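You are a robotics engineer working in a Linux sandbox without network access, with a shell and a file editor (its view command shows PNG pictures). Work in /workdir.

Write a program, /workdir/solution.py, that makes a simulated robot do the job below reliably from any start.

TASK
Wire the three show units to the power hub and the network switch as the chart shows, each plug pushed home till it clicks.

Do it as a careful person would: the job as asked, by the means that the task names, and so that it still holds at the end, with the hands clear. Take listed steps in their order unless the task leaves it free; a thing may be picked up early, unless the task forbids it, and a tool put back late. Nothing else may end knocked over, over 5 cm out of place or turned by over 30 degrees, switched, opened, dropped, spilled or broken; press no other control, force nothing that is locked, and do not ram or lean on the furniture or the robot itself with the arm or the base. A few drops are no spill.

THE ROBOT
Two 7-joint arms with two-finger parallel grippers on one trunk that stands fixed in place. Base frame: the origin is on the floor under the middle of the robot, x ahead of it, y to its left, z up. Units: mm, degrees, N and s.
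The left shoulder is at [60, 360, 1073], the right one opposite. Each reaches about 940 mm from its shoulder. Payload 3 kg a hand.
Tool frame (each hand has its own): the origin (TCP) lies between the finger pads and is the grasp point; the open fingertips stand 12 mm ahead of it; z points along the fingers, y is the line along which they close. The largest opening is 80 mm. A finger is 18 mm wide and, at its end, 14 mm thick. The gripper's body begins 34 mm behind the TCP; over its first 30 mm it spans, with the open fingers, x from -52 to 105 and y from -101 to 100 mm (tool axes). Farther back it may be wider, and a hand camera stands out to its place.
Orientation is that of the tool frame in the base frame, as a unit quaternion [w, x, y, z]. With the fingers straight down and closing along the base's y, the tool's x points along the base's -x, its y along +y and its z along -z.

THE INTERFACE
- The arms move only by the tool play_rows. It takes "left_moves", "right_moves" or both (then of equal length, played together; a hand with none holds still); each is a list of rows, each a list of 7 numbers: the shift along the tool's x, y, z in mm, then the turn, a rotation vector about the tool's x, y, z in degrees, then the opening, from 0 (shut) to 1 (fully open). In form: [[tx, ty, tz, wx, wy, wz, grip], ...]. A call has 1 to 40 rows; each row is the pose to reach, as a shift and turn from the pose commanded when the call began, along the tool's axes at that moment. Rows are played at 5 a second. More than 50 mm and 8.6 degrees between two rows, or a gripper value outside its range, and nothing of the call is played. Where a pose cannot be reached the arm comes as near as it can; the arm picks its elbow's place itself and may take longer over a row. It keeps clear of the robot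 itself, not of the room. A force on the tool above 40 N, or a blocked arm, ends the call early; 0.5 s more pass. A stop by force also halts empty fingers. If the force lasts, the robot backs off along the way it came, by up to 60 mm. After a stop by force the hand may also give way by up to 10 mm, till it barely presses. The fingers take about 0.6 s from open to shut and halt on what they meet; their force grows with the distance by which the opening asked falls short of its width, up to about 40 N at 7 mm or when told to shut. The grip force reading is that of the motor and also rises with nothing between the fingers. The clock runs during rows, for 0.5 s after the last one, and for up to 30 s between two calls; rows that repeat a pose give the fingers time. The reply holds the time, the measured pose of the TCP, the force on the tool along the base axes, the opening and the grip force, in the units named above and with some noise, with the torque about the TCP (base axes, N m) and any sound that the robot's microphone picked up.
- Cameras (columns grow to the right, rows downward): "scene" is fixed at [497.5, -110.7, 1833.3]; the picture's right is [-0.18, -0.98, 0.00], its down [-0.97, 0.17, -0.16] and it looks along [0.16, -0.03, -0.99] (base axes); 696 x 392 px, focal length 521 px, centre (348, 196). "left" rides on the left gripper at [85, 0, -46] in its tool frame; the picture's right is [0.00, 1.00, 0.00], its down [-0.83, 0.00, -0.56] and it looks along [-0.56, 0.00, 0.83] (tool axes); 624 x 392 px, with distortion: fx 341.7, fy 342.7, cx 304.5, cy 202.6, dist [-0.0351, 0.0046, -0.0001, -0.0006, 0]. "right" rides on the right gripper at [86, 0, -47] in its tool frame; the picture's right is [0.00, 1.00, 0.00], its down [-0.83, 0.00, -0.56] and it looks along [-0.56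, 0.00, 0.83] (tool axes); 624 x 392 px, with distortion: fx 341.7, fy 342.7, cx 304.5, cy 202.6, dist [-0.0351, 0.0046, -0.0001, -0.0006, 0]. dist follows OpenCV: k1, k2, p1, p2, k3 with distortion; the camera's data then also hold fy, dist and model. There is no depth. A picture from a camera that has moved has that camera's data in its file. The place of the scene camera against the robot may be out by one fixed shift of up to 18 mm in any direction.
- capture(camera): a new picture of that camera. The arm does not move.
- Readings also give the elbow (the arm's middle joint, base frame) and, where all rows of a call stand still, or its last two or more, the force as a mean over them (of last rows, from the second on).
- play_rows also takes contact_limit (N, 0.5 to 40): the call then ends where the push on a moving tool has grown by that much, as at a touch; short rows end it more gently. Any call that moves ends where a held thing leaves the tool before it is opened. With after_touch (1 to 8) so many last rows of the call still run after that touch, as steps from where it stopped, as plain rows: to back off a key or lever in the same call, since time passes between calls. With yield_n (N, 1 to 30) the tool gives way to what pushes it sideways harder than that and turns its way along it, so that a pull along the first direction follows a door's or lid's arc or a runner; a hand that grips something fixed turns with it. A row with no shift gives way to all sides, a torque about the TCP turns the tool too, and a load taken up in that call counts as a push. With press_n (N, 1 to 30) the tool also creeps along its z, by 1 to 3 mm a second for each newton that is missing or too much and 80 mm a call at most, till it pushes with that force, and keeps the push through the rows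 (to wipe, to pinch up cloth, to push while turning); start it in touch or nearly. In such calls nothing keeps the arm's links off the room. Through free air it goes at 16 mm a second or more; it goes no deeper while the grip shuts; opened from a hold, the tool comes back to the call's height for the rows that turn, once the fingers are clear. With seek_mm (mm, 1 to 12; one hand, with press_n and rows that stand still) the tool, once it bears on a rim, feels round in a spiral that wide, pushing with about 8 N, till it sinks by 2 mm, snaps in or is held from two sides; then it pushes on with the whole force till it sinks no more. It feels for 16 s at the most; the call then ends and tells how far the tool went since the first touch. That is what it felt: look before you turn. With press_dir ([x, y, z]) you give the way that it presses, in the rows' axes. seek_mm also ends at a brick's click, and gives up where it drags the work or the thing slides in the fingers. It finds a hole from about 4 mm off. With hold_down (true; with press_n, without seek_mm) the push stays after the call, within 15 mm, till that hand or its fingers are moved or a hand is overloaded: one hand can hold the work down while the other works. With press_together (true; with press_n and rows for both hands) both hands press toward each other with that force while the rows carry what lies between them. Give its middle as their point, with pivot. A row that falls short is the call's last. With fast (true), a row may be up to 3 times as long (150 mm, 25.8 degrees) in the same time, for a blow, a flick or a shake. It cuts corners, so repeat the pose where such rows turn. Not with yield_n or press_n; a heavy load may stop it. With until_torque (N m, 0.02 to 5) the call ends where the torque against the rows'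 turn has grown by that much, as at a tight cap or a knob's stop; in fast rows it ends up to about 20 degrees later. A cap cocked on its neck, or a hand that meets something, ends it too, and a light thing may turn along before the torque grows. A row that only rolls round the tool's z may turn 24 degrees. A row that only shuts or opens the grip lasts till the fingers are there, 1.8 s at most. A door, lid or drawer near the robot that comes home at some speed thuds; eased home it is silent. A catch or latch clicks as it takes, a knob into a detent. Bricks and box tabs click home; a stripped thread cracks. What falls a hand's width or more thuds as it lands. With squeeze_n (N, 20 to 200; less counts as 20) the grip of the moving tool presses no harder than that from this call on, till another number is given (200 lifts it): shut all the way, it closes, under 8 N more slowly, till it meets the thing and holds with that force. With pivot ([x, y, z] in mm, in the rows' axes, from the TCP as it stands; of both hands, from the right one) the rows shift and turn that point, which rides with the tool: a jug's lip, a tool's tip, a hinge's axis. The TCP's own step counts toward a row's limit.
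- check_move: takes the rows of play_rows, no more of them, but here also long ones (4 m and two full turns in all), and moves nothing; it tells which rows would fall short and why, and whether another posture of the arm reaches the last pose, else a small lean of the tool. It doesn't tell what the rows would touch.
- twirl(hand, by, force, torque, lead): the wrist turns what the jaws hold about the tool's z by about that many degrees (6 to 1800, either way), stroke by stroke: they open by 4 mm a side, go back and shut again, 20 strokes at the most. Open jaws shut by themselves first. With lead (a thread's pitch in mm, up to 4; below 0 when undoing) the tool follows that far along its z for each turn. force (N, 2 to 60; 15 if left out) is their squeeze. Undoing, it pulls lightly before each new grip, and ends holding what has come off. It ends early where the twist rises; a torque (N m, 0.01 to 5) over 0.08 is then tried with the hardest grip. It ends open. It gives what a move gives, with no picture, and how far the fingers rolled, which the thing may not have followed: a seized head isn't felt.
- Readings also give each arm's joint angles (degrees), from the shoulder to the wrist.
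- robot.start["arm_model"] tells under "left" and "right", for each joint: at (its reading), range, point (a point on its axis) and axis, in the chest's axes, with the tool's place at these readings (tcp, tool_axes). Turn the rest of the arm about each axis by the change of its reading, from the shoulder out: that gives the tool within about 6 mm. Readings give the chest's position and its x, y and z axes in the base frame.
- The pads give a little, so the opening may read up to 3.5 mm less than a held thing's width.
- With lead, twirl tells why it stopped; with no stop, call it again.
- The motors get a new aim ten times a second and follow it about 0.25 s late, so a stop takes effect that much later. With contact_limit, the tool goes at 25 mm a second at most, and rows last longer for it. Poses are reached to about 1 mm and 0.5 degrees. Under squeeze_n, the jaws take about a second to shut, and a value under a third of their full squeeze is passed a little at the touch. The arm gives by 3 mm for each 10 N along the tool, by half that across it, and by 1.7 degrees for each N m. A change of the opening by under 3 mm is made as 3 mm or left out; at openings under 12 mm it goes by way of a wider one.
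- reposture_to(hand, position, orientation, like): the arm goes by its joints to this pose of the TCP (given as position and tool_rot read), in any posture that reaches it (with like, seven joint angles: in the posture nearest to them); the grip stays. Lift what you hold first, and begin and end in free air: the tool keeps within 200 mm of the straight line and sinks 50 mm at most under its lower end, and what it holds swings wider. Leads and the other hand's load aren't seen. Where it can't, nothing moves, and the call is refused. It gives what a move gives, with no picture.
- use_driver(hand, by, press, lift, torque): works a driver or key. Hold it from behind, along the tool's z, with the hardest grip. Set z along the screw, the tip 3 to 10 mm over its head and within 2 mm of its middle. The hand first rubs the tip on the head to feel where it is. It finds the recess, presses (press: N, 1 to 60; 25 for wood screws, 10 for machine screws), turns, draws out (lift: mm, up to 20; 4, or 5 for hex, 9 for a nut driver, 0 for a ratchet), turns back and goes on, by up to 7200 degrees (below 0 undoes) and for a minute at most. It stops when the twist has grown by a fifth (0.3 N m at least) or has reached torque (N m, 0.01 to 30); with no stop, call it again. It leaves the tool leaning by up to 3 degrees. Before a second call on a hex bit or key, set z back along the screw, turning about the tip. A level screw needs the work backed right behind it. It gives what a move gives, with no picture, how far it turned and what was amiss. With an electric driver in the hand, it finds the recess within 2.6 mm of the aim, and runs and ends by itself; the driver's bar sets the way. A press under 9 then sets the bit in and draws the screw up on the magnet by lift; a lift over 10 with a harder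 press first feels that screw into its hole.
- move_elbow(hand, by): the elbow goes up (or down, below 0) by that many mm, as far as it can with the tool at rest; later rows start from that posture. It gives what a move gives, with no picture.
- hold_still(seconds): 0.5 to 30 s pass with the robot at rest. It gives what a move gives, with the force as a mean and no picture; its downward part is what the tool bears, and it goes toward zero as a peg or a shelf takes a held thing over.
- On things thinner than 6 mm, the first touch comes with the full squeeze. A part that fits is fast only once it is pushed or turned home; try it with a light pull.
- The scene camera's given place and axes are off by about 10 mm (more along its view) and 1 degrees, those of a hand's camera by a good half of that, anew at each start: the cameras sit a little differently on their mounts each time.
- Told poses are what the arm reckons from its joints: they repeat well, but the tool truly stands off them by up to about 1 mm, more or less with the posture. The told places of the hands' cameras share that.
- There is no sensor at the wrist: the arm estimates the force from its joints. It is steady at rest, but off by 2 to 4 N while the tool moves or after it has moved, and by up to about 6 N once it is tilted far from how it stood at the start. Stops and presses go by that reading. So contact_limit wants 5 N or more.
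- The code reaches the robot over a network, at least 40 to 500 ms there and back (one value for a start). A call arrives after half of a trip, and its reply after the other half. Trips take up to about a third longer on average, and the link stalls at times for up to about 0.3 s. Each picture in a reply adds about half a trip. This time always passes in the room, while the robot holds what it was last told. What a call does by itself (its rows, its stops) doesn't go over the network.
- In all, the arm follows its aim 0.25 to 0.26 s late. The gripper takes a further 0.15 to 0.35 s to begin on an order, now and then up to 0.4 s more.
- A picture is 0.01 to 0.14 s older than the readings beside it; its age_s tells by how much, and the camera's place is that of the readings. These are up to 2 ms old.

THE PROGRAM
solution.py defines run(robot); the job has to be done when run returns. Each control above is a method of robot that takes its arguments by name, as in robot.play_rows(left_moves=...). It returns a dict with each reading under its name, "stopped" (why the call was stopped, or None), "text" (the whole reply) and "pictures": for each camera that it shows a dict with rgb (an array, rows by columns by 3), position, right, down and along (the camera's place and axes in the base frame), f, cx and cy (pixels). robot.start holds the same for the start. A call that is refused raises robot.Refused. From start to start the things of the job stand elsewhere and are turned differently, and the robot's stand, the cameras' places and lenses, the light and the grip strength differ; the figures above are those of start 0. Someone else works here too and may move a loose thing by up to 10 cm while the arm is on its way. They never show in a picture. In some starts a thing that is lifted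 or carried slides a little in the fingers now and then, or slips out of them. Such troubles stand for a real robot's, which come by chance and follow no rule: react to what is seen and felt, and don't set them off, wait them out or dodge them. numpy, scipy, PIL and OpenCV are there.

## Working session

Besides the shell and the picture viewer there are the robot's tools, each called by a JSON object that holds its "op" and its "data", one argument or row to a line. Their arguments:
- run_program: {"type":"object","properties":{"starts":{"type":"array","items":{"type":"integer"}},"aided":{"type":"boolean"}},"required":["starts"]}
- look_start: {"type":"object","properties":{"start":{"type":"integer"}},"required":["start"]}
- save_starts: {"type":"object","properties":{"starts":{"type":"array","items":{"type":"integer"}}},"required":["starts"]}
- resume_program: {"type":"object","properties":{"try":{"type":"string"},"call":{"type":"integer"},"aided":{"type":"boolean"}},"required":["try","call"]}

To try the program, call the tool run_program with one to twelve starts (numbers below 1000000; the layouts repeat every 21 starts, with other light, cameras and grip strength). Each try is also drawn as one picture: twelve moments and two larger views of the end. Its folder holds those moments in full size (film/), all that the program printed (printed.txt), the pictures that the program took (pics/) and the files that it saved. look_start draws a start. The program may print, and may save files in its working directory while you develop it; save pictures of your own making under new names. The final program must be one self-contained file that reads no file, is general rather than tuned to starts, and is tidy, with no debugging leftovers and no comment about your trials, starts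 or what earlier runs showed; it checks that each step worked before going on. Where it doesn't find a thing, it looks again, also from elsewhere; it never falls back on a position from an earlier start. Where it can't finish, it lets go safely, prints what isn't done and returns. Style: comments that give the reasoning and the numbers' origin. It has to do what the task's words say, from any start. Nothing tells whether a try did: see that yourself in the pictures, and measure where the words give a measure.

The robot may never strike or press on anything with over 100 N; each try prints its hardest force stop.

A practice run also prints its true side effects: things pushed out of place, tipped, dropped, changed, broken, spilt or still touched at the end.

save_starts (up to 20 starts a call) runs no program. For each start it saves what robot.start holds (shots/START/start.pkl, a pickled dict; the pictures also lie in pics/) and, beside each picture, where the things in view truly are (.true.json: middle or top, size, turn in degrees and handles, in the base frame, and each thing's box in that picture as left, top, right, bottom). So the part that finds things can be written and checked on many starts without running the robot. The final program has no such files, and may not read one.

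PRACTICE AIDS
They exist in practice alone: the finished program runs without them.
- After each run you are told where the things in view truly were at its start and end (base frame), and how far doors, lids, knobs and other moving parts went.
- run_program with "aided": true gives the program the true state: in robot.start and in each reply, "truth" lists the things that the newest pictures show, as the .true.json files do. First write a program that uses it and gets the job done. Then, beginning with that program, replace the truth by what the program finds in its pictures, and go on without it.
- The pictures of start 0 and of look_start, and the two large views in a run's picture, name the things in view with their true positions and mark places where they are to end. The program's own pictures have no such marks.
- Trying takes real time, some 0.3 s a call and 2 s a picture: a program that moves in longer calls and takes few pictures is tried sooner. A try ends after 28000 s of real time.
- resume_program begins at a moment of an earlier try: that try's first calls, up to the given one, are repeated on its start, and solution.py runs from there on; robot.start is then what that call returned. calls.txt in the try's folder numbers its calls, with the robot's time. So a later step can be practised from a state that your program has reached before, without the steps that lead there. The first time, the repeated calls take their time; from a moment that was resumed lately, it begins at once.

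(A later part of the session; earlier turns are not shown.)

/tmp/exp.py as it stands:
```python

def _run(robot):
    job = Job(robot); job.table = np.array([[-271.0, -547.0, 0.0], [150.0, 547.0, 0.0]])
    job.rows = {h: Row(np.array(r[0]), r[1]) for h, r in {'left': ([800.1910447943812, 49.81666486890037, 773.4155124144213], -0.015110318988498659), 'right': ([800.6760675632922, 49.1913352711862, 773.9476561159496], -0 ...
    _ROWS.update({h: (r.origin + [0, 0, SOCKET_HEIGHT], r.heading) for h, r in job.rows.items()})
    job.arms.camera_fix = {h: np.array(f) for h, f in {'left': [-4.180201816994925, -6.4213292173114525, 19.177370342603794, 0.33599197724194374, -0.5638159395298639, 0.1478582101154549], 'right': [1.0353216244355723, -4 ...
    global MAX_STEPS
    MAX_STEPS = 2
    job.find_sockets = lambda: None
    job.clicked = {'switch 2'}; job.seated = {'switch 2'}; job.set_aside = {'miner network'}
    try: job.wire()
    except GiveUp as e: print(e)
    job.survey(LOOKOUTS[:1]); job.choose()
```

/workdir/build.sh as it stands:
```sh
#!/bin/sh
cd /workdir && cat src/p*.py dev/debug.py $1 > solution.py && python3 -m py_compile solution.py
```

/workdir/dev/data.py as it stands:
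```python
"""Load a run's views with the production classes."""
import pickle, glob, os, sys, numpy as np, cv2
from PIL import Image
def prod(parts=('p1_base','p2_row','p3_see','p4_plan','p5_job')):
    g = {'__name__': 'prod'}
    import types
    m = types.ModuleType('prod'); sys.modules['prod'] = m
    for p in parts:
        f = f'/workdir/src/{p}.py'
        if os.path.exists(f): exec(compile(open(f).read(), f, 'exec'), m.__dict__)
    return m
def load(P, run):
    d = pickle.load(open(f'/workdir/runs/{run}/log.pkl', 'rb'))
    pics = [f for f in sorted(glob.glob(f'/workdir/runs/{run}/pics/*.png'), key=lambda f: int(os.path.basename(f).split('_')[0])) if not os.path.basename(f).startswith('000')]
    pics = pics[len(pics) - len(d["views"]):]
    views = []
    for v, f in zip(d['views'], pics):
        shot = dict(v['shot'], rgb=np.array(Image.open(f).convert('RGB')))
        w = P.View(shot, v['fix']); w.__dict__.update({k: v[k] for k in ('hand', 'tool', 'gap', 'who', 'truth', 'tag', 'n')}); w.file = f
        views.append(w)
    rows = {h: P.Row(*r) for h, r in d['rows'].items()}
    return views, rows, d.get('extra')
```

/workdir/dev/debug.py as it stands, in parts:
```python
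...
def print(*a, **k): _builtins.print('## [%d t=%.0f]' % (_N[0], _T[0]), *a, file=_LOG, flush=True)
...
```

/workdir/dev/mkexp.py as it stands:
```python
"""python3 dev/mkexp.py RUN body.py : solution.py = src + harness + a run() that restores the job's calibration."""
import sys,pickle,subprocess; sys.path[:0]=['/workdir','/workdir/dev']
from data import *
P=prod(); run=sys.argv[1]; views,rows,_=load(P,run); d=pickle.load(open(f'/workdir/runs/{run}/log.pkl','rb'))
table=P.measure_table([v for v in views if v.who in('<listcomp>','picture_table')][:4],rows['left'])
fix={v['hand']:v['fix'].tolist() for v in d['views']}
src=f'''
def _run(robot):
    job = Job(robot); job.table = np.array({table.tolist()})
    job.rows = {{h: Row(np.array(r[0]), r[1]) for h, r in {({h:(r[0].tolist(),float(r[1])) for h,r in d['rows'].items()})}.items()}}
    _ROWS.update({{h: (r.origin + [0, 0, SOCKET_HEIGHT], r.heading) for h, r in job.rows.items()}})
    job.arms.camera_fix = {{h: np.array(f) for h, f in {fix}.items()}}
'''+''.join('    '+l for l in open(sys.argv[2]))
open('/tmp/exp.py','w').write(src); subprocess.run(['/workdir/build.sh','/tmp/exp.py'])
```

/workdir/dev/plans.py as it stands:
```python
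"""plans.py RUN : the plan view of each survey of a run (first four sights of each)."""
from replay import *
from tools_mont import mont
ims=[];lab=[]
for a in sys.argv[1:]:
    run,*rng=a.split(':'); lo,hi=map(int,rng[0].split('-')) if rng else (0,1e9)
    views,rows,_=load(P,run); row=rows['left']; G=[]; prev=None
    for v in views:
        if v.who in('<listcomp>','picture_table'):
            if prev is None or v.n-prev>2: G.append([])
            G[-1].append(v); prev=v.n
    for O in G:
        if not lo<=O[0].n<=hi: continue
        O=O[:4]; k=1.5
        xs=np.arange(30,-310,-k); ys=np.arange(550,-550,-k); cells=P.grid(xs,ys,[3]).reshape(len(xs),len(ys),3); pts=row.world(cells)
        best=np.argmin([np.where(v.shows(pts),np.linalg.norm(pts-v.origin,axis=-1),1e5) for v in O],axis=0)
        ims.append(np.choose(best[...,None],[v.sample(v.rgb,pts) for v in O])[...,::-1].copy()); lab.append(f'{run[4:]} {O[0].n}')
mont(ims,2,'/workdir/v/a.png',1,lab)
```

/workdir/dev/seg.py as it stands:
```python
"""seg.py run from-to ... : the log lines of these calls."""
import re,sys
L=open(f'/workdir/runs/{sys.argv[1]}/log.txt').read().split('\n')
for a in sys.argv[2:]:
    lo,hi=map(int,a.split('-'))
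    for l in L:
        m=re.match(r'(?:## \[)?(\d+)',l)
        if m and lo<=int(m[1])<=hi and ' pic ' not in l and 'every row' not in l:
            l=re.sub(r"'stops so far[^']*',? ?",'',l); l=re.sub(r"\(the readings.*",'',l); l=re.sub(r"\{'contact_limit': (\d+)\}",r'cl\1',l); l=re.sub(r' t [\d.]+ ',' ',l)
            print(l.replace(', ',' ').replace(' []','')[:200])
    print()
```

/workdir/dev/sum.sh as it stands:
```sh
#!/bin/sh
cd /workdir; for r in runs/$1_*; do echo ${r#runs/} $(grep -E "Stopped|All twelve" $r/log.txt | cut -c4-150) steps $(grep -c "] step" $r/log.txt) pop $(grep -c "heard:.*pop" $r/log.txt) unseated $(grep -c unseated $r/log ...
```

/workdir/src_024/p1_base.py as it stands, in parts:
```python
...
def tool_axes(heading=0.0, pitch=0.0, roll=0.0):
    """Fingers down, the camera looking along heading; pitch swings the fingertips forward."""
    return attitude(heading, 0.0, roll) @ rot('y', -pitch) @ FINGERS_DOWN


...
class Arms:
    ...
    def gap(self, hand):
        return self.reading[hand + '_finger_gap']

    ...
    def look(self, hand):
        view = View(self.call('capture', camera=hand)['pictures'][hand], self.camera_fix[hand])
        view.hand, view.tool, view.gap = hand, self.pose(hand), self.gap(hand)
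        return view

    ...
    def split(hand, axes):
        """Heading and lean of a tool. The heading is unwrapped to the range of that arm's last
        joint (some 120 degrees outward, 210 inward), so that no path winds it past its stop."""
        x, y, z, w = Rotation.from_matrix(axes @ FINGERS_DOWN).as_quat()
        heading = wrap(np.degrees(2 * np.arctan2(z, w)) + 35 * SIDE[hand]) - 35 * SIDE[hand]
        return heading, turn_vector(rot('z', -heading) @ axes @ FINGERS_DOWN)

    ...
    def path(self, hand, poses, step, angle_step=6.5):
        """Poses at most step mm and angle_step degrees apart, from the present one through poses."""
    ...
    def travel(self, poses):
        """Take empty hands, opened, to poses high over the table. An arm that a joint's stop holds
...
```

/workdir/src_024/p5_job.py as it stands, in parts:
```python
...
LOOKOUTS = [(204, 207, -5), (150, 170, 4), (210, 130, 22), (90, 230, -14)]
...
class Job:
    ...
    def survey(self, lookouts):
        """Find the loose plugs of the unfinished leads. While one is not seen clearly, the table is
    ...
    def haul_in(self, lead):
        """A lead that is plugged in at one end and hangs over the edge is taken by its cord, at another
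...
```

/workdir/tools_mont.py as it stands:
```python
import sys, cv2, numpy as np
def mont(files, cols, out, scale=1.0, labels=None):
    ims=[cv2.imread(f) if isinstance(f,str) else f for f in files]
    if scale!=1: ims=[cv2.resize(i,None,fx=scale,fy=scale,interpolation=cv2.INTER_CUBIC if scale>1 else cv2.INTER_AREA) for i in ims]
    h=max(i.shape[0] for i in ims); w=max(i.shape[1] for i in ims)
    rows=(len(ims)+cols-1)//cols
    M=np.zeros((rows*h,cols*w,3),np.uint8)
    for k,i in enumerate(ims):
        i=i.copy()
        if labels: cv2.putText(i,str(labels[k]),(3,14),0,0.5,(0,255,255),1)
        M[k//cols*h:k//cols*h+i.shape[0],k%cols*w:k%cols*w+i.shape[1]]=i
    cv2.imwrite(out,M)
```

```bash
cd /workdir; dev/sum.sh 024; python3 dev/steps.py 024_start191 | cut -c1-190
```

```text
024_start190 [416 t=857] All twelve plugs clicked and were seen home. steps 13 pop 0 unseated 0 thud 0 lost 0
024_start191 [1318 t=1930] Stopped: too many steps failed. Not plugged in: hub 5 V, server network, node power, miner power steps 38 pop 0 unseated 0 thud 1 lost 0
024_start192 [469 t=1045] All twelve plugs clicked and were seen home. steps 15 pop 0 unseated 0 thud 0 lost 1
024_start193 [633 t=1111] All twelve plugs clicked and were seen home. steps 21 pop 0 unseated 0 thud 0 lost 0
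024_start194 [518 t=1214] All twelve plugs clicked and were seen home. steps 17 pop 0 unseated 0 thud 0 lost 0
024_start195 [487 t=977] All twelve plugs clicked and were seen home. steps 16 pop 0 unseated 0 thud 0 lost 0
024_start196 [483 t=1027] All twelve plugs clicked and were seen home. steps 15 pop 0 unseated 0 thud 0 lost 0
024_start197 [555 t=1110] All twelve plugs clicked and were seen home. steps 18 pop 0 unseated 0 thud 0 lost 0
024_start198 [613 t=1169] All twelve plugs clicked and were seen home. steps 18 pop 0 unseated 0 thud 0 lost 1
024_start199 [466 t=1002] All twelve plugs clicked and were seen home. steps 15 pop 0 unseated 0 thud 0 lost 0
024_start207 [485 t=964] All twelve plugs clicked and were seen home. steps 16 pop 0 unseated 0 thud 0 lost 0
024_start209 [778 t=1429] Stopped: the remaining plugs are not in sight. Not plugged in: switch 2 steps 23 pop 1 unseated 1 thud 0 lost 0
== 024_start191
  43 R blue[695 -413 745] h-90 m0.74 -> switch 3 DRAG | z746.1 t-0.7 r1 m0.84 | p9 r-0 w14.0 q4.5 D c0.0 gap13.2 draw_out SNAP
  68 R blue[660 -77 745] h68 m0.72 -> miner network | z746.0 t-1.3 r2 m0.84 | p3 r4 w14.0 q2.8 D c0.8 gap13.2 SNAP
  92 R green[772 -376 745] h-85 m0.55 -> switch 2 | z746.7 t-1.8 r-2 m0.80 | p-10 r-0 w14.0 q4.6 move c11.2 gap13.2 lay_down
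 116 R green[723 30 745] h91 m0.56 -> node network | z746.5 t-0.8 r1 m0.78 | p9 r-16 w14.0 q-1.0 D c3.4 gap13.2 nosnap SNAP
 141 R green[678 -354 745] h-84 m0.59 -> switch 2 | z747.9 t-9.2 r2 m0.78 | p1 r-0 w14.0 q5.0 D c0.0 gap13.2 SNAP
 165 L yellow[665 216 745] h82 m0.49 -> server network ASIDE | z744.6 t-1.6 r-0 m0.70 | p2 r-4 w14.0 q2.3 D c1.0 gap13.2 lay_down
 188 L red[731 416 745] h94 m0.75 -> hub 12 V DRAG | z743.7 t-0.2 r0 m0.87 | p10 r-0 w10.2 q3.1 D c0.2 gap9.0 draw_out SNAP
 213 L red[771 111 745] h-5 m0.80 -> server power | z745.6 t0.8 r0 m0.82 | p17 r-0 w10.2 q3.9 D c0.4 gap8.7 SNAP
 237 L white[674 32 745] h-91 m0.85 -> node power | z746.3 t-0.5 r0 m0.65 | p10 r-0 w10.2 q5.0 D c0.2 gap9.0 lay_down
 263 L white[683 6 745] h-47 m0.89 -> node power | z745.6 t1.2 r0 m0.78 | p11 r0 w10.2 q4.7 D c0.2 gap8.7 lay_down
 289 L white[679 1 745] h-69 m0.86 -> node power | z745.8 t-0.1 r0 m0.71 | p10 r0 w10.2 q5.0 D c0.2 gap8.7 lay_down
 315 L white[706 309 745] h54 m0.66 -> hub 19 V | z746.0 t-2.9 r0 m0.73 | p7 r-8 w10.2 q3.4 D c3.0 gap8.7 nosnap nosnap lay_down
 344 L white[680 -12 745] h-56 m0.88 -> node power | z745.9 t1.0 r0 m0.74 | p11 r-0 w10.2 q5.0 D c0.2 gap8.7 lay_down
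 370 L white[679 -15 745] h-69 m0.86 -> node power ASIDE | z746.1 t0.5 r0 m0.71 | p10 r0 w10.2 q5.0 D c0.2 gap8.7 lay_down
 394 R yellow[592 -289 745] h-95 m0.63 -> switch 1 | z746.4 t-0.8 r2 m0.71 | p9 r-0 w14.0 q4.8 D c0.0 gap13.2 SNAP
 417 L yellow[582 174 745] h94 m0.63 -> server network | z744.3 t-2.5 r-2 m0.69 | p15 r0 w0.0 q0.0 rake c0.2 rake
 455 L yellow[546 160 745] h107 m0.72 -> server network | z745.3 t-2.6 r-1 m0.74 | p15 r0 w0.0 q0.0 rake c0.2 rake thud lay_down
 524 L yellow[689 182 745] h79 m0.61 -> server network | z751.8 t3.4 r-13 m0.75 | p15 r0 w0.0 q0.0 rake c0.2 rake
 569 L yellow[651 177 745] h91 m0.67 -> server network | z745.7 t0.6 r-7 m0.73 | p15 r0 w0.0 q0.0 rake c0.2 rake
 614 L yellow[613 173 745] h104 m0.75 -> server network | z743.9 t-1.7 r-2 m0.72 | p15 r0 w0.0 q0.0 rake c0.2 rake
 659 L yellow[579 166 745] h114 m0.70 -> server network | z744.7 t-2.2 r-4 m0.73 | p15 r0 w0.0 q0.0 rake c0.2 rake
 696 R yellow[546 152 745] h128 m0.72 -> server network | z745.4 t0.2 r0 m0.62 | p10 r0 w4.4 q3.5 move c11.3 gap3.3 lay_down
 730 L yellow[607 139 745] h79 m0.76 -> server network | z745.2 t-5.6 r-1 m0.78 | p15 r0 w0.0 q0.0 rake c0.2 rake
 775 L yellow[575 141 745] h94 m0.69 -> server network | z744.1 t-4.8 r-2 m0.76 | p15 r0 w0.0 q0.0 rake c0.2 rake
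 820 L yellow[540 142 745] h100 m0.71 -> server network | z744.6 t-4.0 r-5 m0.75 | p15 r0 w0.0 q0.0 rake c0.2 rake lay_down
 889 L yellow[651 182 745] h103 m0.71 -> server network | z744.6 t-2.6 r-2 m0.73 | p15 r0 w0.0 q0.0 rake c0.2 rake
 934 L yellow[616 177 745] h106 m0.75 -> server network | z744.7 t-2.3 r-2 m0.72 | p15 r0 w0.0 q0.0 rake c0.2 rake
 979 L white[635 -53 745] h-60 m0.83 -> node power | z746.6 t0.9 r0 m0.70 | p11 r8 w10.2 q3.1 D c0.7 gap8.7 lay_down
1011 L white[575 277 745] h75 m0.88 -> hub 19 V | z745.0 t0.3 r0 m0.81 | p4 r-0 w10.2 q5.0 D c0.2 gap9.0 SNAP
1044 L white[605 -20 745] h-93 m0.85 -> node power | z746.1 t0.1 r0 m0.71 | p10 r8 w10.2 q2.8 D c0.8 gap8.7 lay_down
1076 L white[677 -22 745] h-76 m0.89 -> node power | z746.2 t0.2 r0 m0.71 | p10 r0 w10.2 q5.0 D c0.2 gap9.0 lay_down
1108 L white[676 -21 745] h-77 m0.89 -> node power | z746.4 t-0.4 r0 m0.69 | p10 r0 w10.2 q5.0 D c0.2 gap9.0 lay_down
1140 L white[677 -22 745] h-76 m0.88 -> node power | z746.3 t-0.7 r0 m0.72 | p9 r0 w10.2 q5.0 D c0.2 gap9.0 lay_down
1172 L white[677 -22 745] h-76 m0.89 -> node power | z746.6 t-0.2 r0 m0.69 | p10 r0 w10.2 q5.0 D c0.2 gap8.7 FORCE:pick lay_down
1202 L white[677 -25 745] h-77 m0.89 -> node power | z746.7 t-0.3 r0 m0.71 | p10 r0 w10.2 q5.0 D c0.2 gap9.0 lay_down
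1234 L white[676 -22 745] h-75 m0.89 -> node power | z746.3 t-0.3 r0 m0.72 | p10 r0 w10.2 q5.0 D c0.2 gap9.0 lay_down
1266 L white[678 -23 745] h-76 m0.89 -> node power | z746.2 t-0.3 r0 m0.70 | p10 r-0 w10.2 q5.0 D c0.2 gap9.0 lay_down
1298 L white[676 -23 745] h-75 m0.89 -> node power | z746.1 t-0.1 r0 m0.70 | p10 r0 w10.2 q5.0 D c0.2 gap9.0 lay_down
[1318 t=1930] Stopped: too many steps failed. Not plugged in: hub 5 V, server network, node power, miner power
[1319 t=1934] END real 2149 cpu 180
```

```bash
cd /workdir && python3 dev/seg.py 024_start191 196-262 | cut -c1-260; python3 dev/seg.py 024_start191 424-432 | cut -c1-300
```

```text
## [196 t=364] grasp left [731.9 411.4 752.5] h94 p10 r-0 w10.2 q3.1 DIRECT c0.2
197 touch_down left  [732.9 404.1 791.2] F [0.4 -1.8 1.8] gap 17.1 
198 touch_down left  [732.5 408.3 774.9] F [1.2 -1.0 0.0] gap 17.1 
199 touch_down left cl8 [732.3 411.3 753.6] F [-2.1 -3.8 3.6] gap 17.4 
200 pick left  [732.1 411.2 753.5] F [-3.4 -2.7 3.6] gap 9.0 
201 pick left cl16 [733.9 381.6 822.5] F [-2.0 -0.8 0.3] gap 9.0 
202 draw_out left cl14 [557.4 240.2 1034.6] F [-0.1 -2.0 -0.1] gap 9.0 
203 push_home left cl14 [762.0 288.2 782.2] F [0.8 0.1 -0.2] gap 9.0 
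204 push_home left cl10 [772.5 289.0 782.2] F [-1.5 0.0 1.1] gap 9.0 
205 press left {'seek_mm': 5 'press_n': 27} [784.3 289.1 782.9] F [-0.8 0.5 -0.1] gap 9.0 ['the left tool went since the first touch: [9.4 -0.1 0.5]' 'heard: snap' 'stopped in row 5 (left hand): it sa
206 let_go left  [784.3 289.1 782.9] F [-0.5 -0.4 0.9] gap 21.9 
207 withdraw left  [781.4 289.1 848.6] F [0.6 -0.6 0.1] gap 21.9 
208 picture_table left+right  [596.1 138.9 946.2] F [0.5 -0.3 0.1] gap 80.1 
211 picture_table left+right  [596.3 423.0 945.1] F [-0.4 -0.7 1.1] gap 80.1 
## [213 t=428] step left red[771.1 111.9 745.1] h-5 t0.0 r0 m0.80 -> server power c0.8
214 park right  [595.9 -424.9 947.2] F [0.1 -0.3 -0.5] gap 79.8 
215 look_closely left  [771.5 167.6 844.3] F [-0.6 -1.4 0.3] gap 80.1 
217 look_closely left  [761.8 57.8 845.3] F [1.9 -2.2 2.0] gap 80.1 
219 look_closely left  [778.1 93.4 834.9] F [1.0 -0.4 0.3] gap 80.1 ['left hand out of reach approached as far as the arm can: row 3 (row 3: joint 1 at its end (1 is at the shoulder); short by 16.0 mm
## [220 t=439] measured red[771.0 110.5 745.6] h-7 t0.8 r0 m0.82
## [221 t=439] grasp left [761.7 111.7 753.2] h-7 p17 r-0 w10.2 q3.9 DIRECT c0.4
222 touch_down left  [751.3 113.0 791.5] F [-0.3 -1.7 2.2] gap 17.1 
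223 touch_down left  [754.9 112.8 774.1] F [-0.4 -1.6 2.5] gap 17.1 
224 touch_down left cl8 [761.4 110.8 755.5] F [-3.1 -0.6 5.5] gap 17.1 
225 pick left  [761.7 111.1 755.5] F [-0.8 -2.2 3.4] gap 8.7 
226 pick left cl16 [727.1 116.1 823.0] F [1.2 -1.5 0.6] gap 8.7 
227 push_home left cl14 [757.5 162.4 782.4] F [1.6 -1.8 1.2] gap 8.7 
228 push_home left cl10 [768.5 162.1 783.4] F [-1.2 -1.9 0.7] gap 8.7 
229 press left {'seek_mm': 5 'press_n': 27} [780.7 163.4 783.6] F [-1.7 -0.2 -0.9] gap 8.7 ['the left tool went since the first touch: [9.0 0.2 0.4]' 'heard: snap' 'stopped in row 5 (left hand): it sa
230 let_go left  [780.7 163.4 783.6] F [-0.7 -0.1 -0.7] gap 21.9 
231 withdraw left  [774.5 162.7 848.8] F [-0.9 -0.1 0.8] gap 21.9 
232 picture_table left+right  [596.2 138.8 945.4] F [0.5 -0.6 -2.2] gap 80.1 
235 picture_table left+right  [597.0 423.5 946.4] F [0.8 -1.9 1.4] gap 80.1 
## [237 t=470] step left white[674.0 32.7 745.1] h-91 t0.0 r0 m0.85 -> node power c0.2
238 park right  [595.2 -424.6 946.8] F [-0.3 0.1 -2.1] gap 79.8 
239 look_closely left  [728.7 37.8 844.4] F [1.2 -1.4 0.8] gap 80.1 
241 look_closely left  [619.4 38.3 845.4] F [-0.4 -1.5 1.7] gap 80.1 
243 look_closely left  [654.2 0.7 835.4] F [-0.9 -1.8 2.0] gap 80.1 ['left hand out of reach approached as far as the arm can: row 4 (row 4: joint 1 at its end (1 is at the shoulder); short by 13.0 mm
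## [244 t=482] measured white[673.2 31.9 746.3] h-91 t-0.5 r0 m0.65
## [245 t=482] grasp left [673.4 40.1 753.2] h-91 p10 r-0 w10.2 q5.0 DIRECT c0.2
246 touch_down left  [673.4 45.8 792.8] F [1.2 -1.4 2.1] gap 17.1 
247 touch_down left  [673.0 43.7 774.9] F [0.1 -1.5 -0.4] gap 17.1 
248 touch_down left cl8 [674.1 40.5 754.7] F [-1.3 1.1 2.9] gap 16.8 
249 pick left  [674.4 40.5 754.6] F [1.0 0.2 3.2] gap 9.0 
250 pick left cl16 [673.3 69.6 823.2] F [1.2 -1.9 -0.9] gap 9.0 
251 push_home left cl14 [749.8 22.8 807.0] F [0.7 -2.6 0.4] gap 9.0 ['left hand out of reach approached as far as the arm can: row 17 (row 17: joint 1 2 at its end (1 is at the shoulder); short by 13.
252 push_home left  [724.7 22.9 846.2] F [0.7 0.0 -0.6] gap 9.0 
253 lay_down left cl14 [670.7 38.7 808.9] F [-0.9 -0.6 0.5] gap 9.0 
254 lay_down left  [671.1 38.8 775.1] F [-0.2 -1.0 1.5] gap 9.0 
255 lay_down left cl7 [670.4 38.3 757.0] F [0.3 -1.0 0.2] gap 9.0 
256 let_go left  [670.5 38.3 757.1] F [0.4 -0.9 0.3] gap 24.0 
257 withdraw left  [670.6 44.2 848.9] F [0.6 -3.5 0.2] gap 24.0 
258 picture_table left+right  [596.2 138.2 946.0] F [1.8 -1.1 -0.8] gap 80.1 
261 picture_table left+right  [598.2 423.3 945.2] F [0.5 -1.1 1.1] gap 80.1 

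424 check left ['left hand would fall short: row 1 2 (row 1: joint 1 7 at its end (1 is at the shoulder); short by 28.0 mm and 9.0 degrees; another posture of the ar']
425 check left ['left hand would fall short: row 1 2 (row 1: joint 1 7 at its end (1 is at the shoulder); short by 30.0 mm and 9.0 degrees; another posture of the ar']
426 check left ['left hand would fall short: row 1 2 (row 1: joint 1 7 at its end (1 is at the shoulder); short by 39.0 mm and 15.0 degrees; another posture of the a']
427 check left ['left hand would fall short: row 1 2 (row 1: joint 1 7 at its end (1 is at the shoulder); short by 42.0 mm and 15.0 degrees; another posture of the a']
428 check left ['left hand would fall short: row 1 2 (row 1: joint 1 7 at its end (1 is at the shoulder); short by 26.0 mm and 8.0 degrees; another posture of the ar']
429 check left ['left hand would fall short: row 1 2 (row 1: joint 1 7 at its end (1 is at the shoulder); short by 28.0 mm and 9.0 degrees; another posture of the ar']
430 check left ['left hand would fall short: row 1 2 (row 1: joint 1 7 at its end (1 is at the shoulder); short by 37.0 mm and 13.0 degrees; another posture of the a']
431 check left ['left hand would fall short: row 1 2 (row 1: joint 1 7 at its end (1 is at the shoulder); short by 39.0 mm and 13.0 degrees; another posture of the a']
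432 look_closely left  [561.2 182.7 835.8] F [0.0 2.0 1.6] gap 80.1 ['left hand out of reach approached as far as the arm can: row 2 (row 2: joint 1 7 at its end (1 is at the shoulder); short by 7.0 m
```

```bash
cd /workdir && for d in runs/01[4-9]_* runs/024_*; do n=$(grep -c "joint 1" $d/log.txt); r=$(grep -c "reposture\|'like'" $d/log.txt); [ "$n$r" != "00" ] && echo "$d j1:$n rep:$r"; done; grep -ho "joint [0-9 ]*at its end" runs/01[4-9]_*/log.txt runs/024_*/log.txt | sort | uniq -c; python3 - <<'EOF'
import pickle
s=pickle.load(open('/workdir/shots/0/start.pkl','rb'))
m=s['arm_model']['left']
print(m.keys() if isinstance(m,dict) else type(m)); print(m)
EOF
python3 dev/steps.py 024_start209 | cut -c1-190
```

```text
runs/024_start191 j1:247 rep:0
     14 joint 1 at its end
      5 joint 5 at its end
      4 joint 7 at its end
dict_keys(['at', 'range', 'point', 'axis', 'slides', 'tcp', 'tool_axes'])
{'at': [12.81, 11.99, 3.71, 111.49, -0.91, 56.56, 16.94], 'range': [[-164.0, 164.0], [-99.0, 99.0], [-164.0, 164.0], [6.0, 174.0], [-164.0, 164.0], [-33.0, 179.0], [-209.0, 119.0]], 'point': [[60.0, 360.0, 0.0], [60.0, 360.0, 0.0], [124.0, 345.4, 309.1], [201.3, 322.4, 292.0], [551.7, 217.0, 149.2], [551.7, 217.0, 149.2], [635.9, 191.3, 42.2]], 'axis': [[0.0, 0.0, -1.0], [0.2218, 0.9751, 0.0], [-0.2025, 0.0461, -0.9782], [0.283, 0.959, -0.0134], [-0.7982, 0.2433, 0.5511], [0.2915, 0.9566, -0.0001], [0.0001, 0.0001, 1.0]], 'slides': [False, False, False, False, False, False, False], 'tcp': [635.9, 191.3, -57.8], 'tool_axes': [[-1.0, 0.0, 0.0001], [0.0, 1.0, -0.0001], [-0.0001, -0.0001, -1.0]]}
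== 024_start209
  43 R green[690 -131 744] h99 m0.55 -> node network | z747.0 t-1.8 r4 m0.77 | p8 r-0 w14.0 q5.0 D c0.0 gap13.1 SNAP
  67 R green[724 -447 744] h-64 m0.60 -> switch 2 | z746.3 t-1.3 r1 m0.79 | p9 r11 w14.0 q0.3 D c2.1 gap12.9 SNAP
  91 L red[764 309 744] h88 m0.76 -> hub 12 V DRAG | z744.0 t0.3 r0 m0.86 | p4 r4 w10.2 q1.5 D c1.4 gap8.7 draw_out SNAP
 115 L red[707 -20 744] h-35 m0.82 -> server power | z748.3 t-2.8 r0 m0.86 | p7 r-0 w10.2 q4.0 D c0.0 gap9.0 SNAP
 139 L yellow[665 59 744] h87 m0.45 -> server network ASIDE | z744.9 t-1.9 r1 m0.67 | p8 r-4 w14.0 q3.1 D c0.8 gap13.1 lay_down
 163 R white[689 5 744] h-104 m0.81 -> node power | z747.2 t-2.4 r0 m0.54 | p2 r8 w10.2 q2.7 D c3.4 gap8.7 SNAP
 186 L white[712 228 744] h79 m0.72 -> hub 19 V | z745.4 t0.0 r0 m0.53 | p4 r-11 w10.2 q2.3 D c1.3 gap8.7 SNAP
 209 R black[757 -308 744] h-79 m0.44 -> miner power cinf | z746.2 t1.8 r0 m0.67 | p15 r-0 w0.0 q0.0 rake c0.2 rake
 231 R black[694 -304 744] h-103 m0.39 -> miner power | z746.1 t2.4 r0 m0.54 | p2 r-8 w10.2 q2.3 move c13.0
 250 R black[694 -306 744] h-103 m0.33 -> miner power | z746.0 t1.0 r0 m0.57 | p15 r-0 w0.0 q0.0 rake c0.2 rake POP:picture_table
 273 R yellow[615 64 744] h95 m0.61 -> server network | z745.9 t-1.2 r4 m0.69 | p15 r-0 w14.0 q3.1 D c0.6 gap13.1 SNAP
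[309 t=612] unseated switch 2 lay_down
 453 R yellow[657 -409 744] h-76 m0.68 -> switch 1 | z746.2 t-0.8 r1 m0.69 | p3 r-11 w14.0 q0.6 D c2.2 gap13.3 SNAP
 483 R black[649 -312 744] h-102 m0.69 -> miner power | z746.0 t1.0 r0 m0.67 | p11 r0 w10.2 q3.5 D c0.0 gap9.0 SNAP
 513 L black[656 278 744] h100 m0.62 -> hub 5 V | z745.1 t1.1 r0 m0.81 | p11 r0 w10.2 q4.5 D c0.0 gap9.0 SNAP
 543 R blue[583 -28 744] h99 m0.76 -> miner network | z746.6 t-1.5 r2 m0.85 | p8 r-0 w14.0 q4.6 D c0.0 gap13.1 SNAP
 573 R blue[580 -447 744] h-84 m0.80 -> switch 3 | z746.3 t-1.6 r1 m0.84 | p8 r-0 w14.0 q4.4 D c0.0 gap13.1 SNAP
 603 None
 637 R green[805 -201 744] h-108 m0.25 -> switch 2 cinf | None
 656 None
 684 R green[804 -201 744] h-113 m0.26 -> switch 2 cinf | None
 703 R green[787 -210 744] h2 m0.08 -> switch 2 | None
 722 None
 756 None
[778 t=1429] Stopped: the remaining plugs are not in sight. Not plugged in: switch 2
[785 t=1440] END real 1596 cpu 119
```

```bash
cd /workdir && python3 dev/seg.py 024_start209 250-272 | grep -v look_clo | cut -c1-170;  python3 dev/seg.py 024_start209 309-350 | grep -v picture_t | cut -c1-170; cd dev; python3 plans.py 024_start209:200-460
```

```text
## [250 t=500] step right black[694.2 -306.2 744.9] h-103 t0.0 r0 m0.33 -> miner power c1.0
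251 park left  [595.2 325.6 945.9] F [-0.1 1.0 -1.4] gap 80.0 
## [257 t=514] measured black[693.1 -306.9 746.0] h-103 t1.0 r0 m0.57
## [262 t=519] grasp right [710.0 -303.0 755.7] h0 p15 r-0 w0.0 q0.0 rake c0.2
263 touch_down right  [699.6 -302.6 793.9] F [-0.1 1.4 1.0] gap 0.0 
264 touch_down right  [704.5 -303.0 777.6] F [0.7 1.1 0.5] gap 0.0 
265 touch_down right cl8 [710.0 -302.9 754.3] F [-1.3 0.3 0.5] gap 0.0 
266 rake right cl14 [676.2 -303.0 754.4] F [1.2 -0.3 0.4] gap 0.0 
267 withdraw right  [669.4 -303.9 848.5] F [7.9 -1.7 -7.3] gap 0.0 
268 picture_table left+right  [596.7 326.1 946.3] F [0.1 0.1 -2.5] gap 80.0 ['heard: pop']
271 picture_table left+right  [597.5 39.7 945.0] F [-0.3 -0.2 0.5] gap 80.0 

## [309 t=612] inspected {'hub 12 V': 0.4 'hub 19 V': 0.2 'server power': 0.5 'server network': -0.6 'node network': 0.0 'node power': -1.9}
## [309 t=612] unseated switch 2
322 park left  [596.2 326.2 946.3] F [-0.5 -0.9 0.7] gap 80.0 
323 haul_in right  [567.0 -143.2 842.8] F [0.3 1.5 1.6] gap 79.6 
324 touch_down right  [566.4 -142.8 792.8] F [-0.9 1.1 -1.3] gap 26.5 
325 touch_down right  [566.5 -142.9 774.5] F [0.1 0.1 -1.6] gap 26.5 
326 touch_down right cl8 [566.5 -142.2 752.2] F [-1.9 0.3 2.0] gap 26.7 
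327 haul_in right  [566.6 -142.2 752.2] F [-0.3 1.5 -0.7] gap 3.7 
328 haul_in right cl14 [654.6 -200.1 842.8] F [-0.5 1.5 -1.8] gap 3.7 
329 lay_down right cl14 [674.3 -293.8 808.1] F [-1.0 1.4 -1.4] gap 3.7 
330 lay_down right  [673.9 -294.3 774.9] F [0.5 2.1 0.7] gap 3.5 
331 lay_down right cl7 [676.1 -293.9 762.8] F [-1.9 1.2 0.8] gap 3.5 ['touch']
332 let_go right  [676.1 -293.9 762.9] F [-1.7 -0.1 1.3] gap 23.5 
333 withdraw right  [675.7 -293.9 850.5] F [-0.3 0.5 -2.0] gap 23.5 
346 park left  [597.6 325.8 946.0] F [-1.2 0.2 0.0] gap 80.0 
347 haul_in right  [586.6 -169.8 842.1] F [0.6 1.2 -0.7] gap 80.0 
348 touch_down right  [586.5 -169.5 793.2] F [-1.4 1.2 -1.8] gap 26.0 
349 touch_down right  [586.9 -168.9 774.6] F [1.1 -0.2 -0.6] gap 26.0 
350 touch_down right cl8 [587.1 -169.0 757.1] F [-0.1 1.7 1.4] gap 26.0 ['touch']
```

View /workdir/v/a.png

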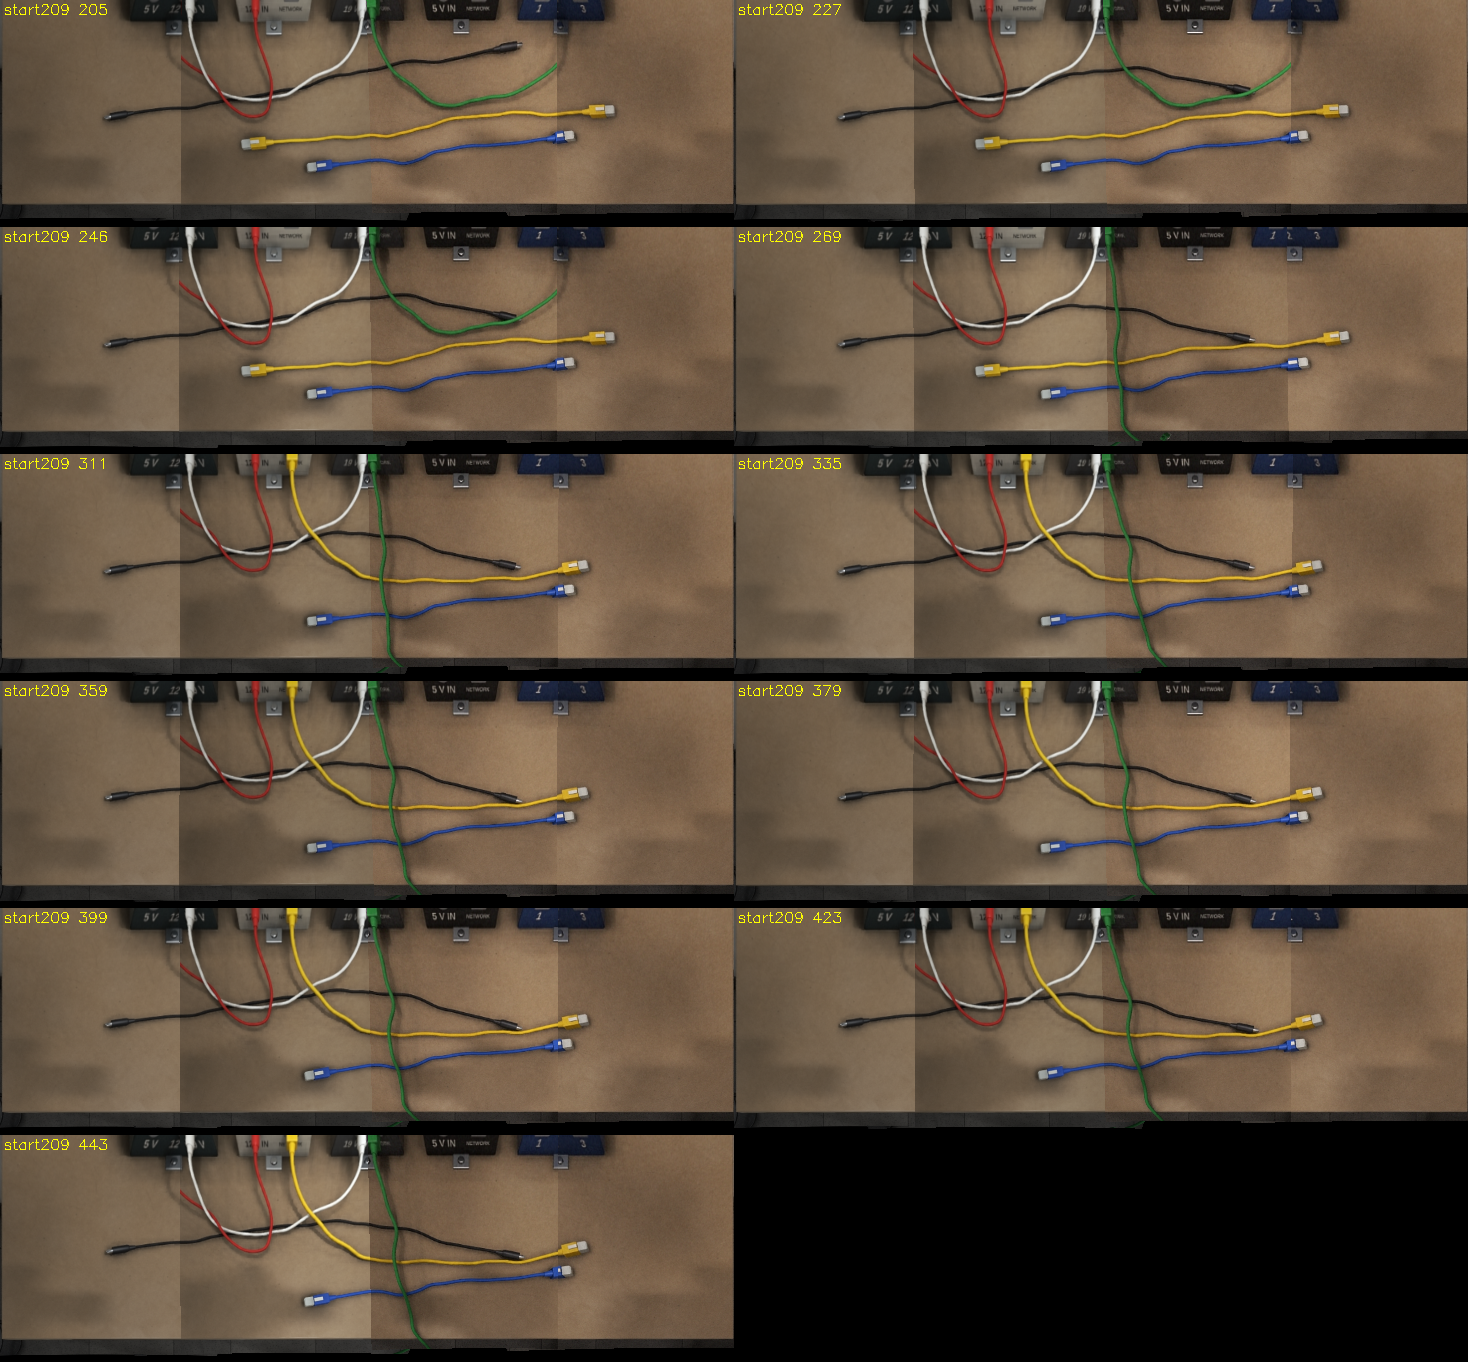

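```bash
cd /workdir && cat > /tmp/body.py <<'EOF'
arms = job.arms
job.clicked = {'hub 12 V','hub 19 V','server power','server network','node network','node power'}; job.seated = set(job.clicked)
print('joints', arms.reading['left_joint angles'], arms.reading['right_joint angles'])
job.survey(LOOKOUTS[:1])
job.park = lambda h: arms.travel({'left': (np.array([600., 230., 960.]), tool_axes(-90, 55))})
go = arms.go
def spy(hand, *p, **k):
    r = go(hand, *p, **k)
    if arms.gap('right') < 25: arms.look('left')
    return r
arms.go = spy
job.haul_in('green')
EOF
python3 dev/mkexp.py 024_start209 /tmp/body.py
cat > dev/side.py <<'EOF'
import cv2,glob,sys,os
sys.path.insert(0,'/workdir')
from tools_mont import mont
f=sorted(glob.glob(f'/workdir/runs/{sys.argv[1]}/pics/*_left.png'),key=lambda f:int(os.path.basename(f).split('_')[0]))[-int(sys.argv[2]):]
mont([cv2.imread(x)[::-1,::-1][60:,60:480].copy() for x in f],3,'/workdir/v/a.png',1.1,[x[-12:] for x in f])
EOF
```

```text
(no output)
```

{"op": "resume_program", "data": {
  "try": "024_start209",
  "call": 309
}}

```text
start 209: the program ran to its end; ended at 660 s after 23 calls; force stops 0; side effects: wr green lead is still touched; picture: runs/025_start209/film.png
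truly, at the start (base frame, mm): red power lead middle [753.0, 133.0, 743.0]; red power plug middle [765.0, 310.0, 745.0], turned -1.0 degrees; red power plug middle [735.0, -44.0, 745.0], turned 175.0 degrees; blue network lead middle [602.0, -211.0, 743.0]; blue network plug middle [623.0, -389.0, 746.0], turned -173.0 degrees; blue network plug middle [581.0, -32.0, 746.0], turned 7.0 degrees; white power lead middle [725.0, 186.0, 743.0]; white power plug middle [690.0, 3.0, 745.0], turned 168.0 degrees; white power plug middle [748.0, 370.0, 745.0], turned -6.0 degrees; yellow network lead middle [662.0, -198.0, 743.0]; yellow network plug middle [664.0, 59.0, 746.0], turned -1.0 degrees; yellow network plug middle [660.0, -456.0, 746.0], turned 179.0 degrees; black power lead middle [706.0, -17.0, 742.0]; black power plug middle [656.0, 274.0, 745.0], turned 10.0 degrees; black power plug middle [756.0, -309.0, 745.0], turned -170.0 degrees; green network lead middle [728.0, -336.0, 743.0]
truly, at the end (base frame, mm): red power lead middle [704.0, 102.0, 762.0]; red power plug middle [788.0, 190.0, 774.0], turned -90.0 degrees; red power plug middle [788.0, 64.0, 774.0], turned -90.0 degrees; blue network lead middle [602.0, -211.0, 743.0]; blue network plug middle [623.0, -389.0, 746.0], turned -173.0 degrees; blue network plug middle [581.0, -32.0, 746.0], turned 7.0 degrees; white power lead middle [709.0, 45.0, 759.0]; white power plug middle [788.0, -76.0, 774.0], turned -90.0 degrees; white power plug middle [788.0, 150.0, 774.0], turned -90.0 degrees; yellow network lead middle [664.0, -160.0, 749.0]; yellow network plug middle [790.0, 16.0, 775.0], turned -90.0 degrees; yellow network plug middle [658.0, -409.0, 746.0], turned -170.0 degrees; black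 power lead middle [689.0, -18.0, 742.0]; black power plug middle [656.0, 274.0, 745.0], turned 10.0 degrees; black power plug middle [661.0, -307.0, 745.0], turned 166.0 degrees; green network lead middle [674.0, -257.0, 814.0]
```

```bash
cd /workdir && grep -v pic runs/025_start209/log.txt | cut -c1-200; python3 dev/side.py 025_start209 5
```

```text
## [0 t=0] joints [34.5, 11.8, -31.5, 124.4, 8.5, 50.8, -2.3] [22.2, 47.8, -33.2, 84.4, 29.3, 56.5, -108.7]
7 <lambda> left  t 627.2 [599.8, 230.3, 960.2] F [2.1, 0.0, -1.6] gap 80.0 
8 haul_in right  t 630.1 [566.0, -144.7, 842.0] F [0.2, 0.8, -0.6] gap 79.6 
9 spy right  t 631.5 [566.7, -145.2, 792.8] F [-0.7, 1.1, -0.4] gap 26.5 
10 spy right  t 633.1 [565.9, -144.5, 775.1] F [-1.2, 1.4, 0.3] gap 26.5 
11 spy right {'contact_limit': 8} t 636.1 [566.1, -144.3, 752.6] F [-3.0, 0.0, 3.8] gap 26.5 
12 haul_in right  t 637.8 [566.2, -144.3, 752.6] F [-2.2, -0.1, 0.4] gap 3.7 
13 spy right {'contact_limit': 14} t 644.4 [653.7, -202.0, 842.8] F [-2.2, 0.4, -0.1] gap 3.7 
15 spy right {'contact_limit': 14} t 649.9 [674.5, -294.5, 808.2] F [-0.3, 2.8, -0.5] gap 3.7 
17 spy right  t 651.9 [674.3, -295.0, 774.5] F [-0.5, 1.8, -0.5] gap 3.7 
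19 spy right {'contact_limit': 7} t 654.7 [675.0, -294.5, 762.9] F [-0.2, 1.6, 0.8] gap 3.7 ['touch']
21 let_go right  t 656.9 [675.0, -294.5, 763.0] F [0.3, 1.3, 0.2] gap 23.7 
22 spy right  t 659.1 [673.7, -294.1, 850.3] F [-2.1, 0.3, 0.5] gap 23.7 
## [23 t=659] END real 634 cpu 3
```

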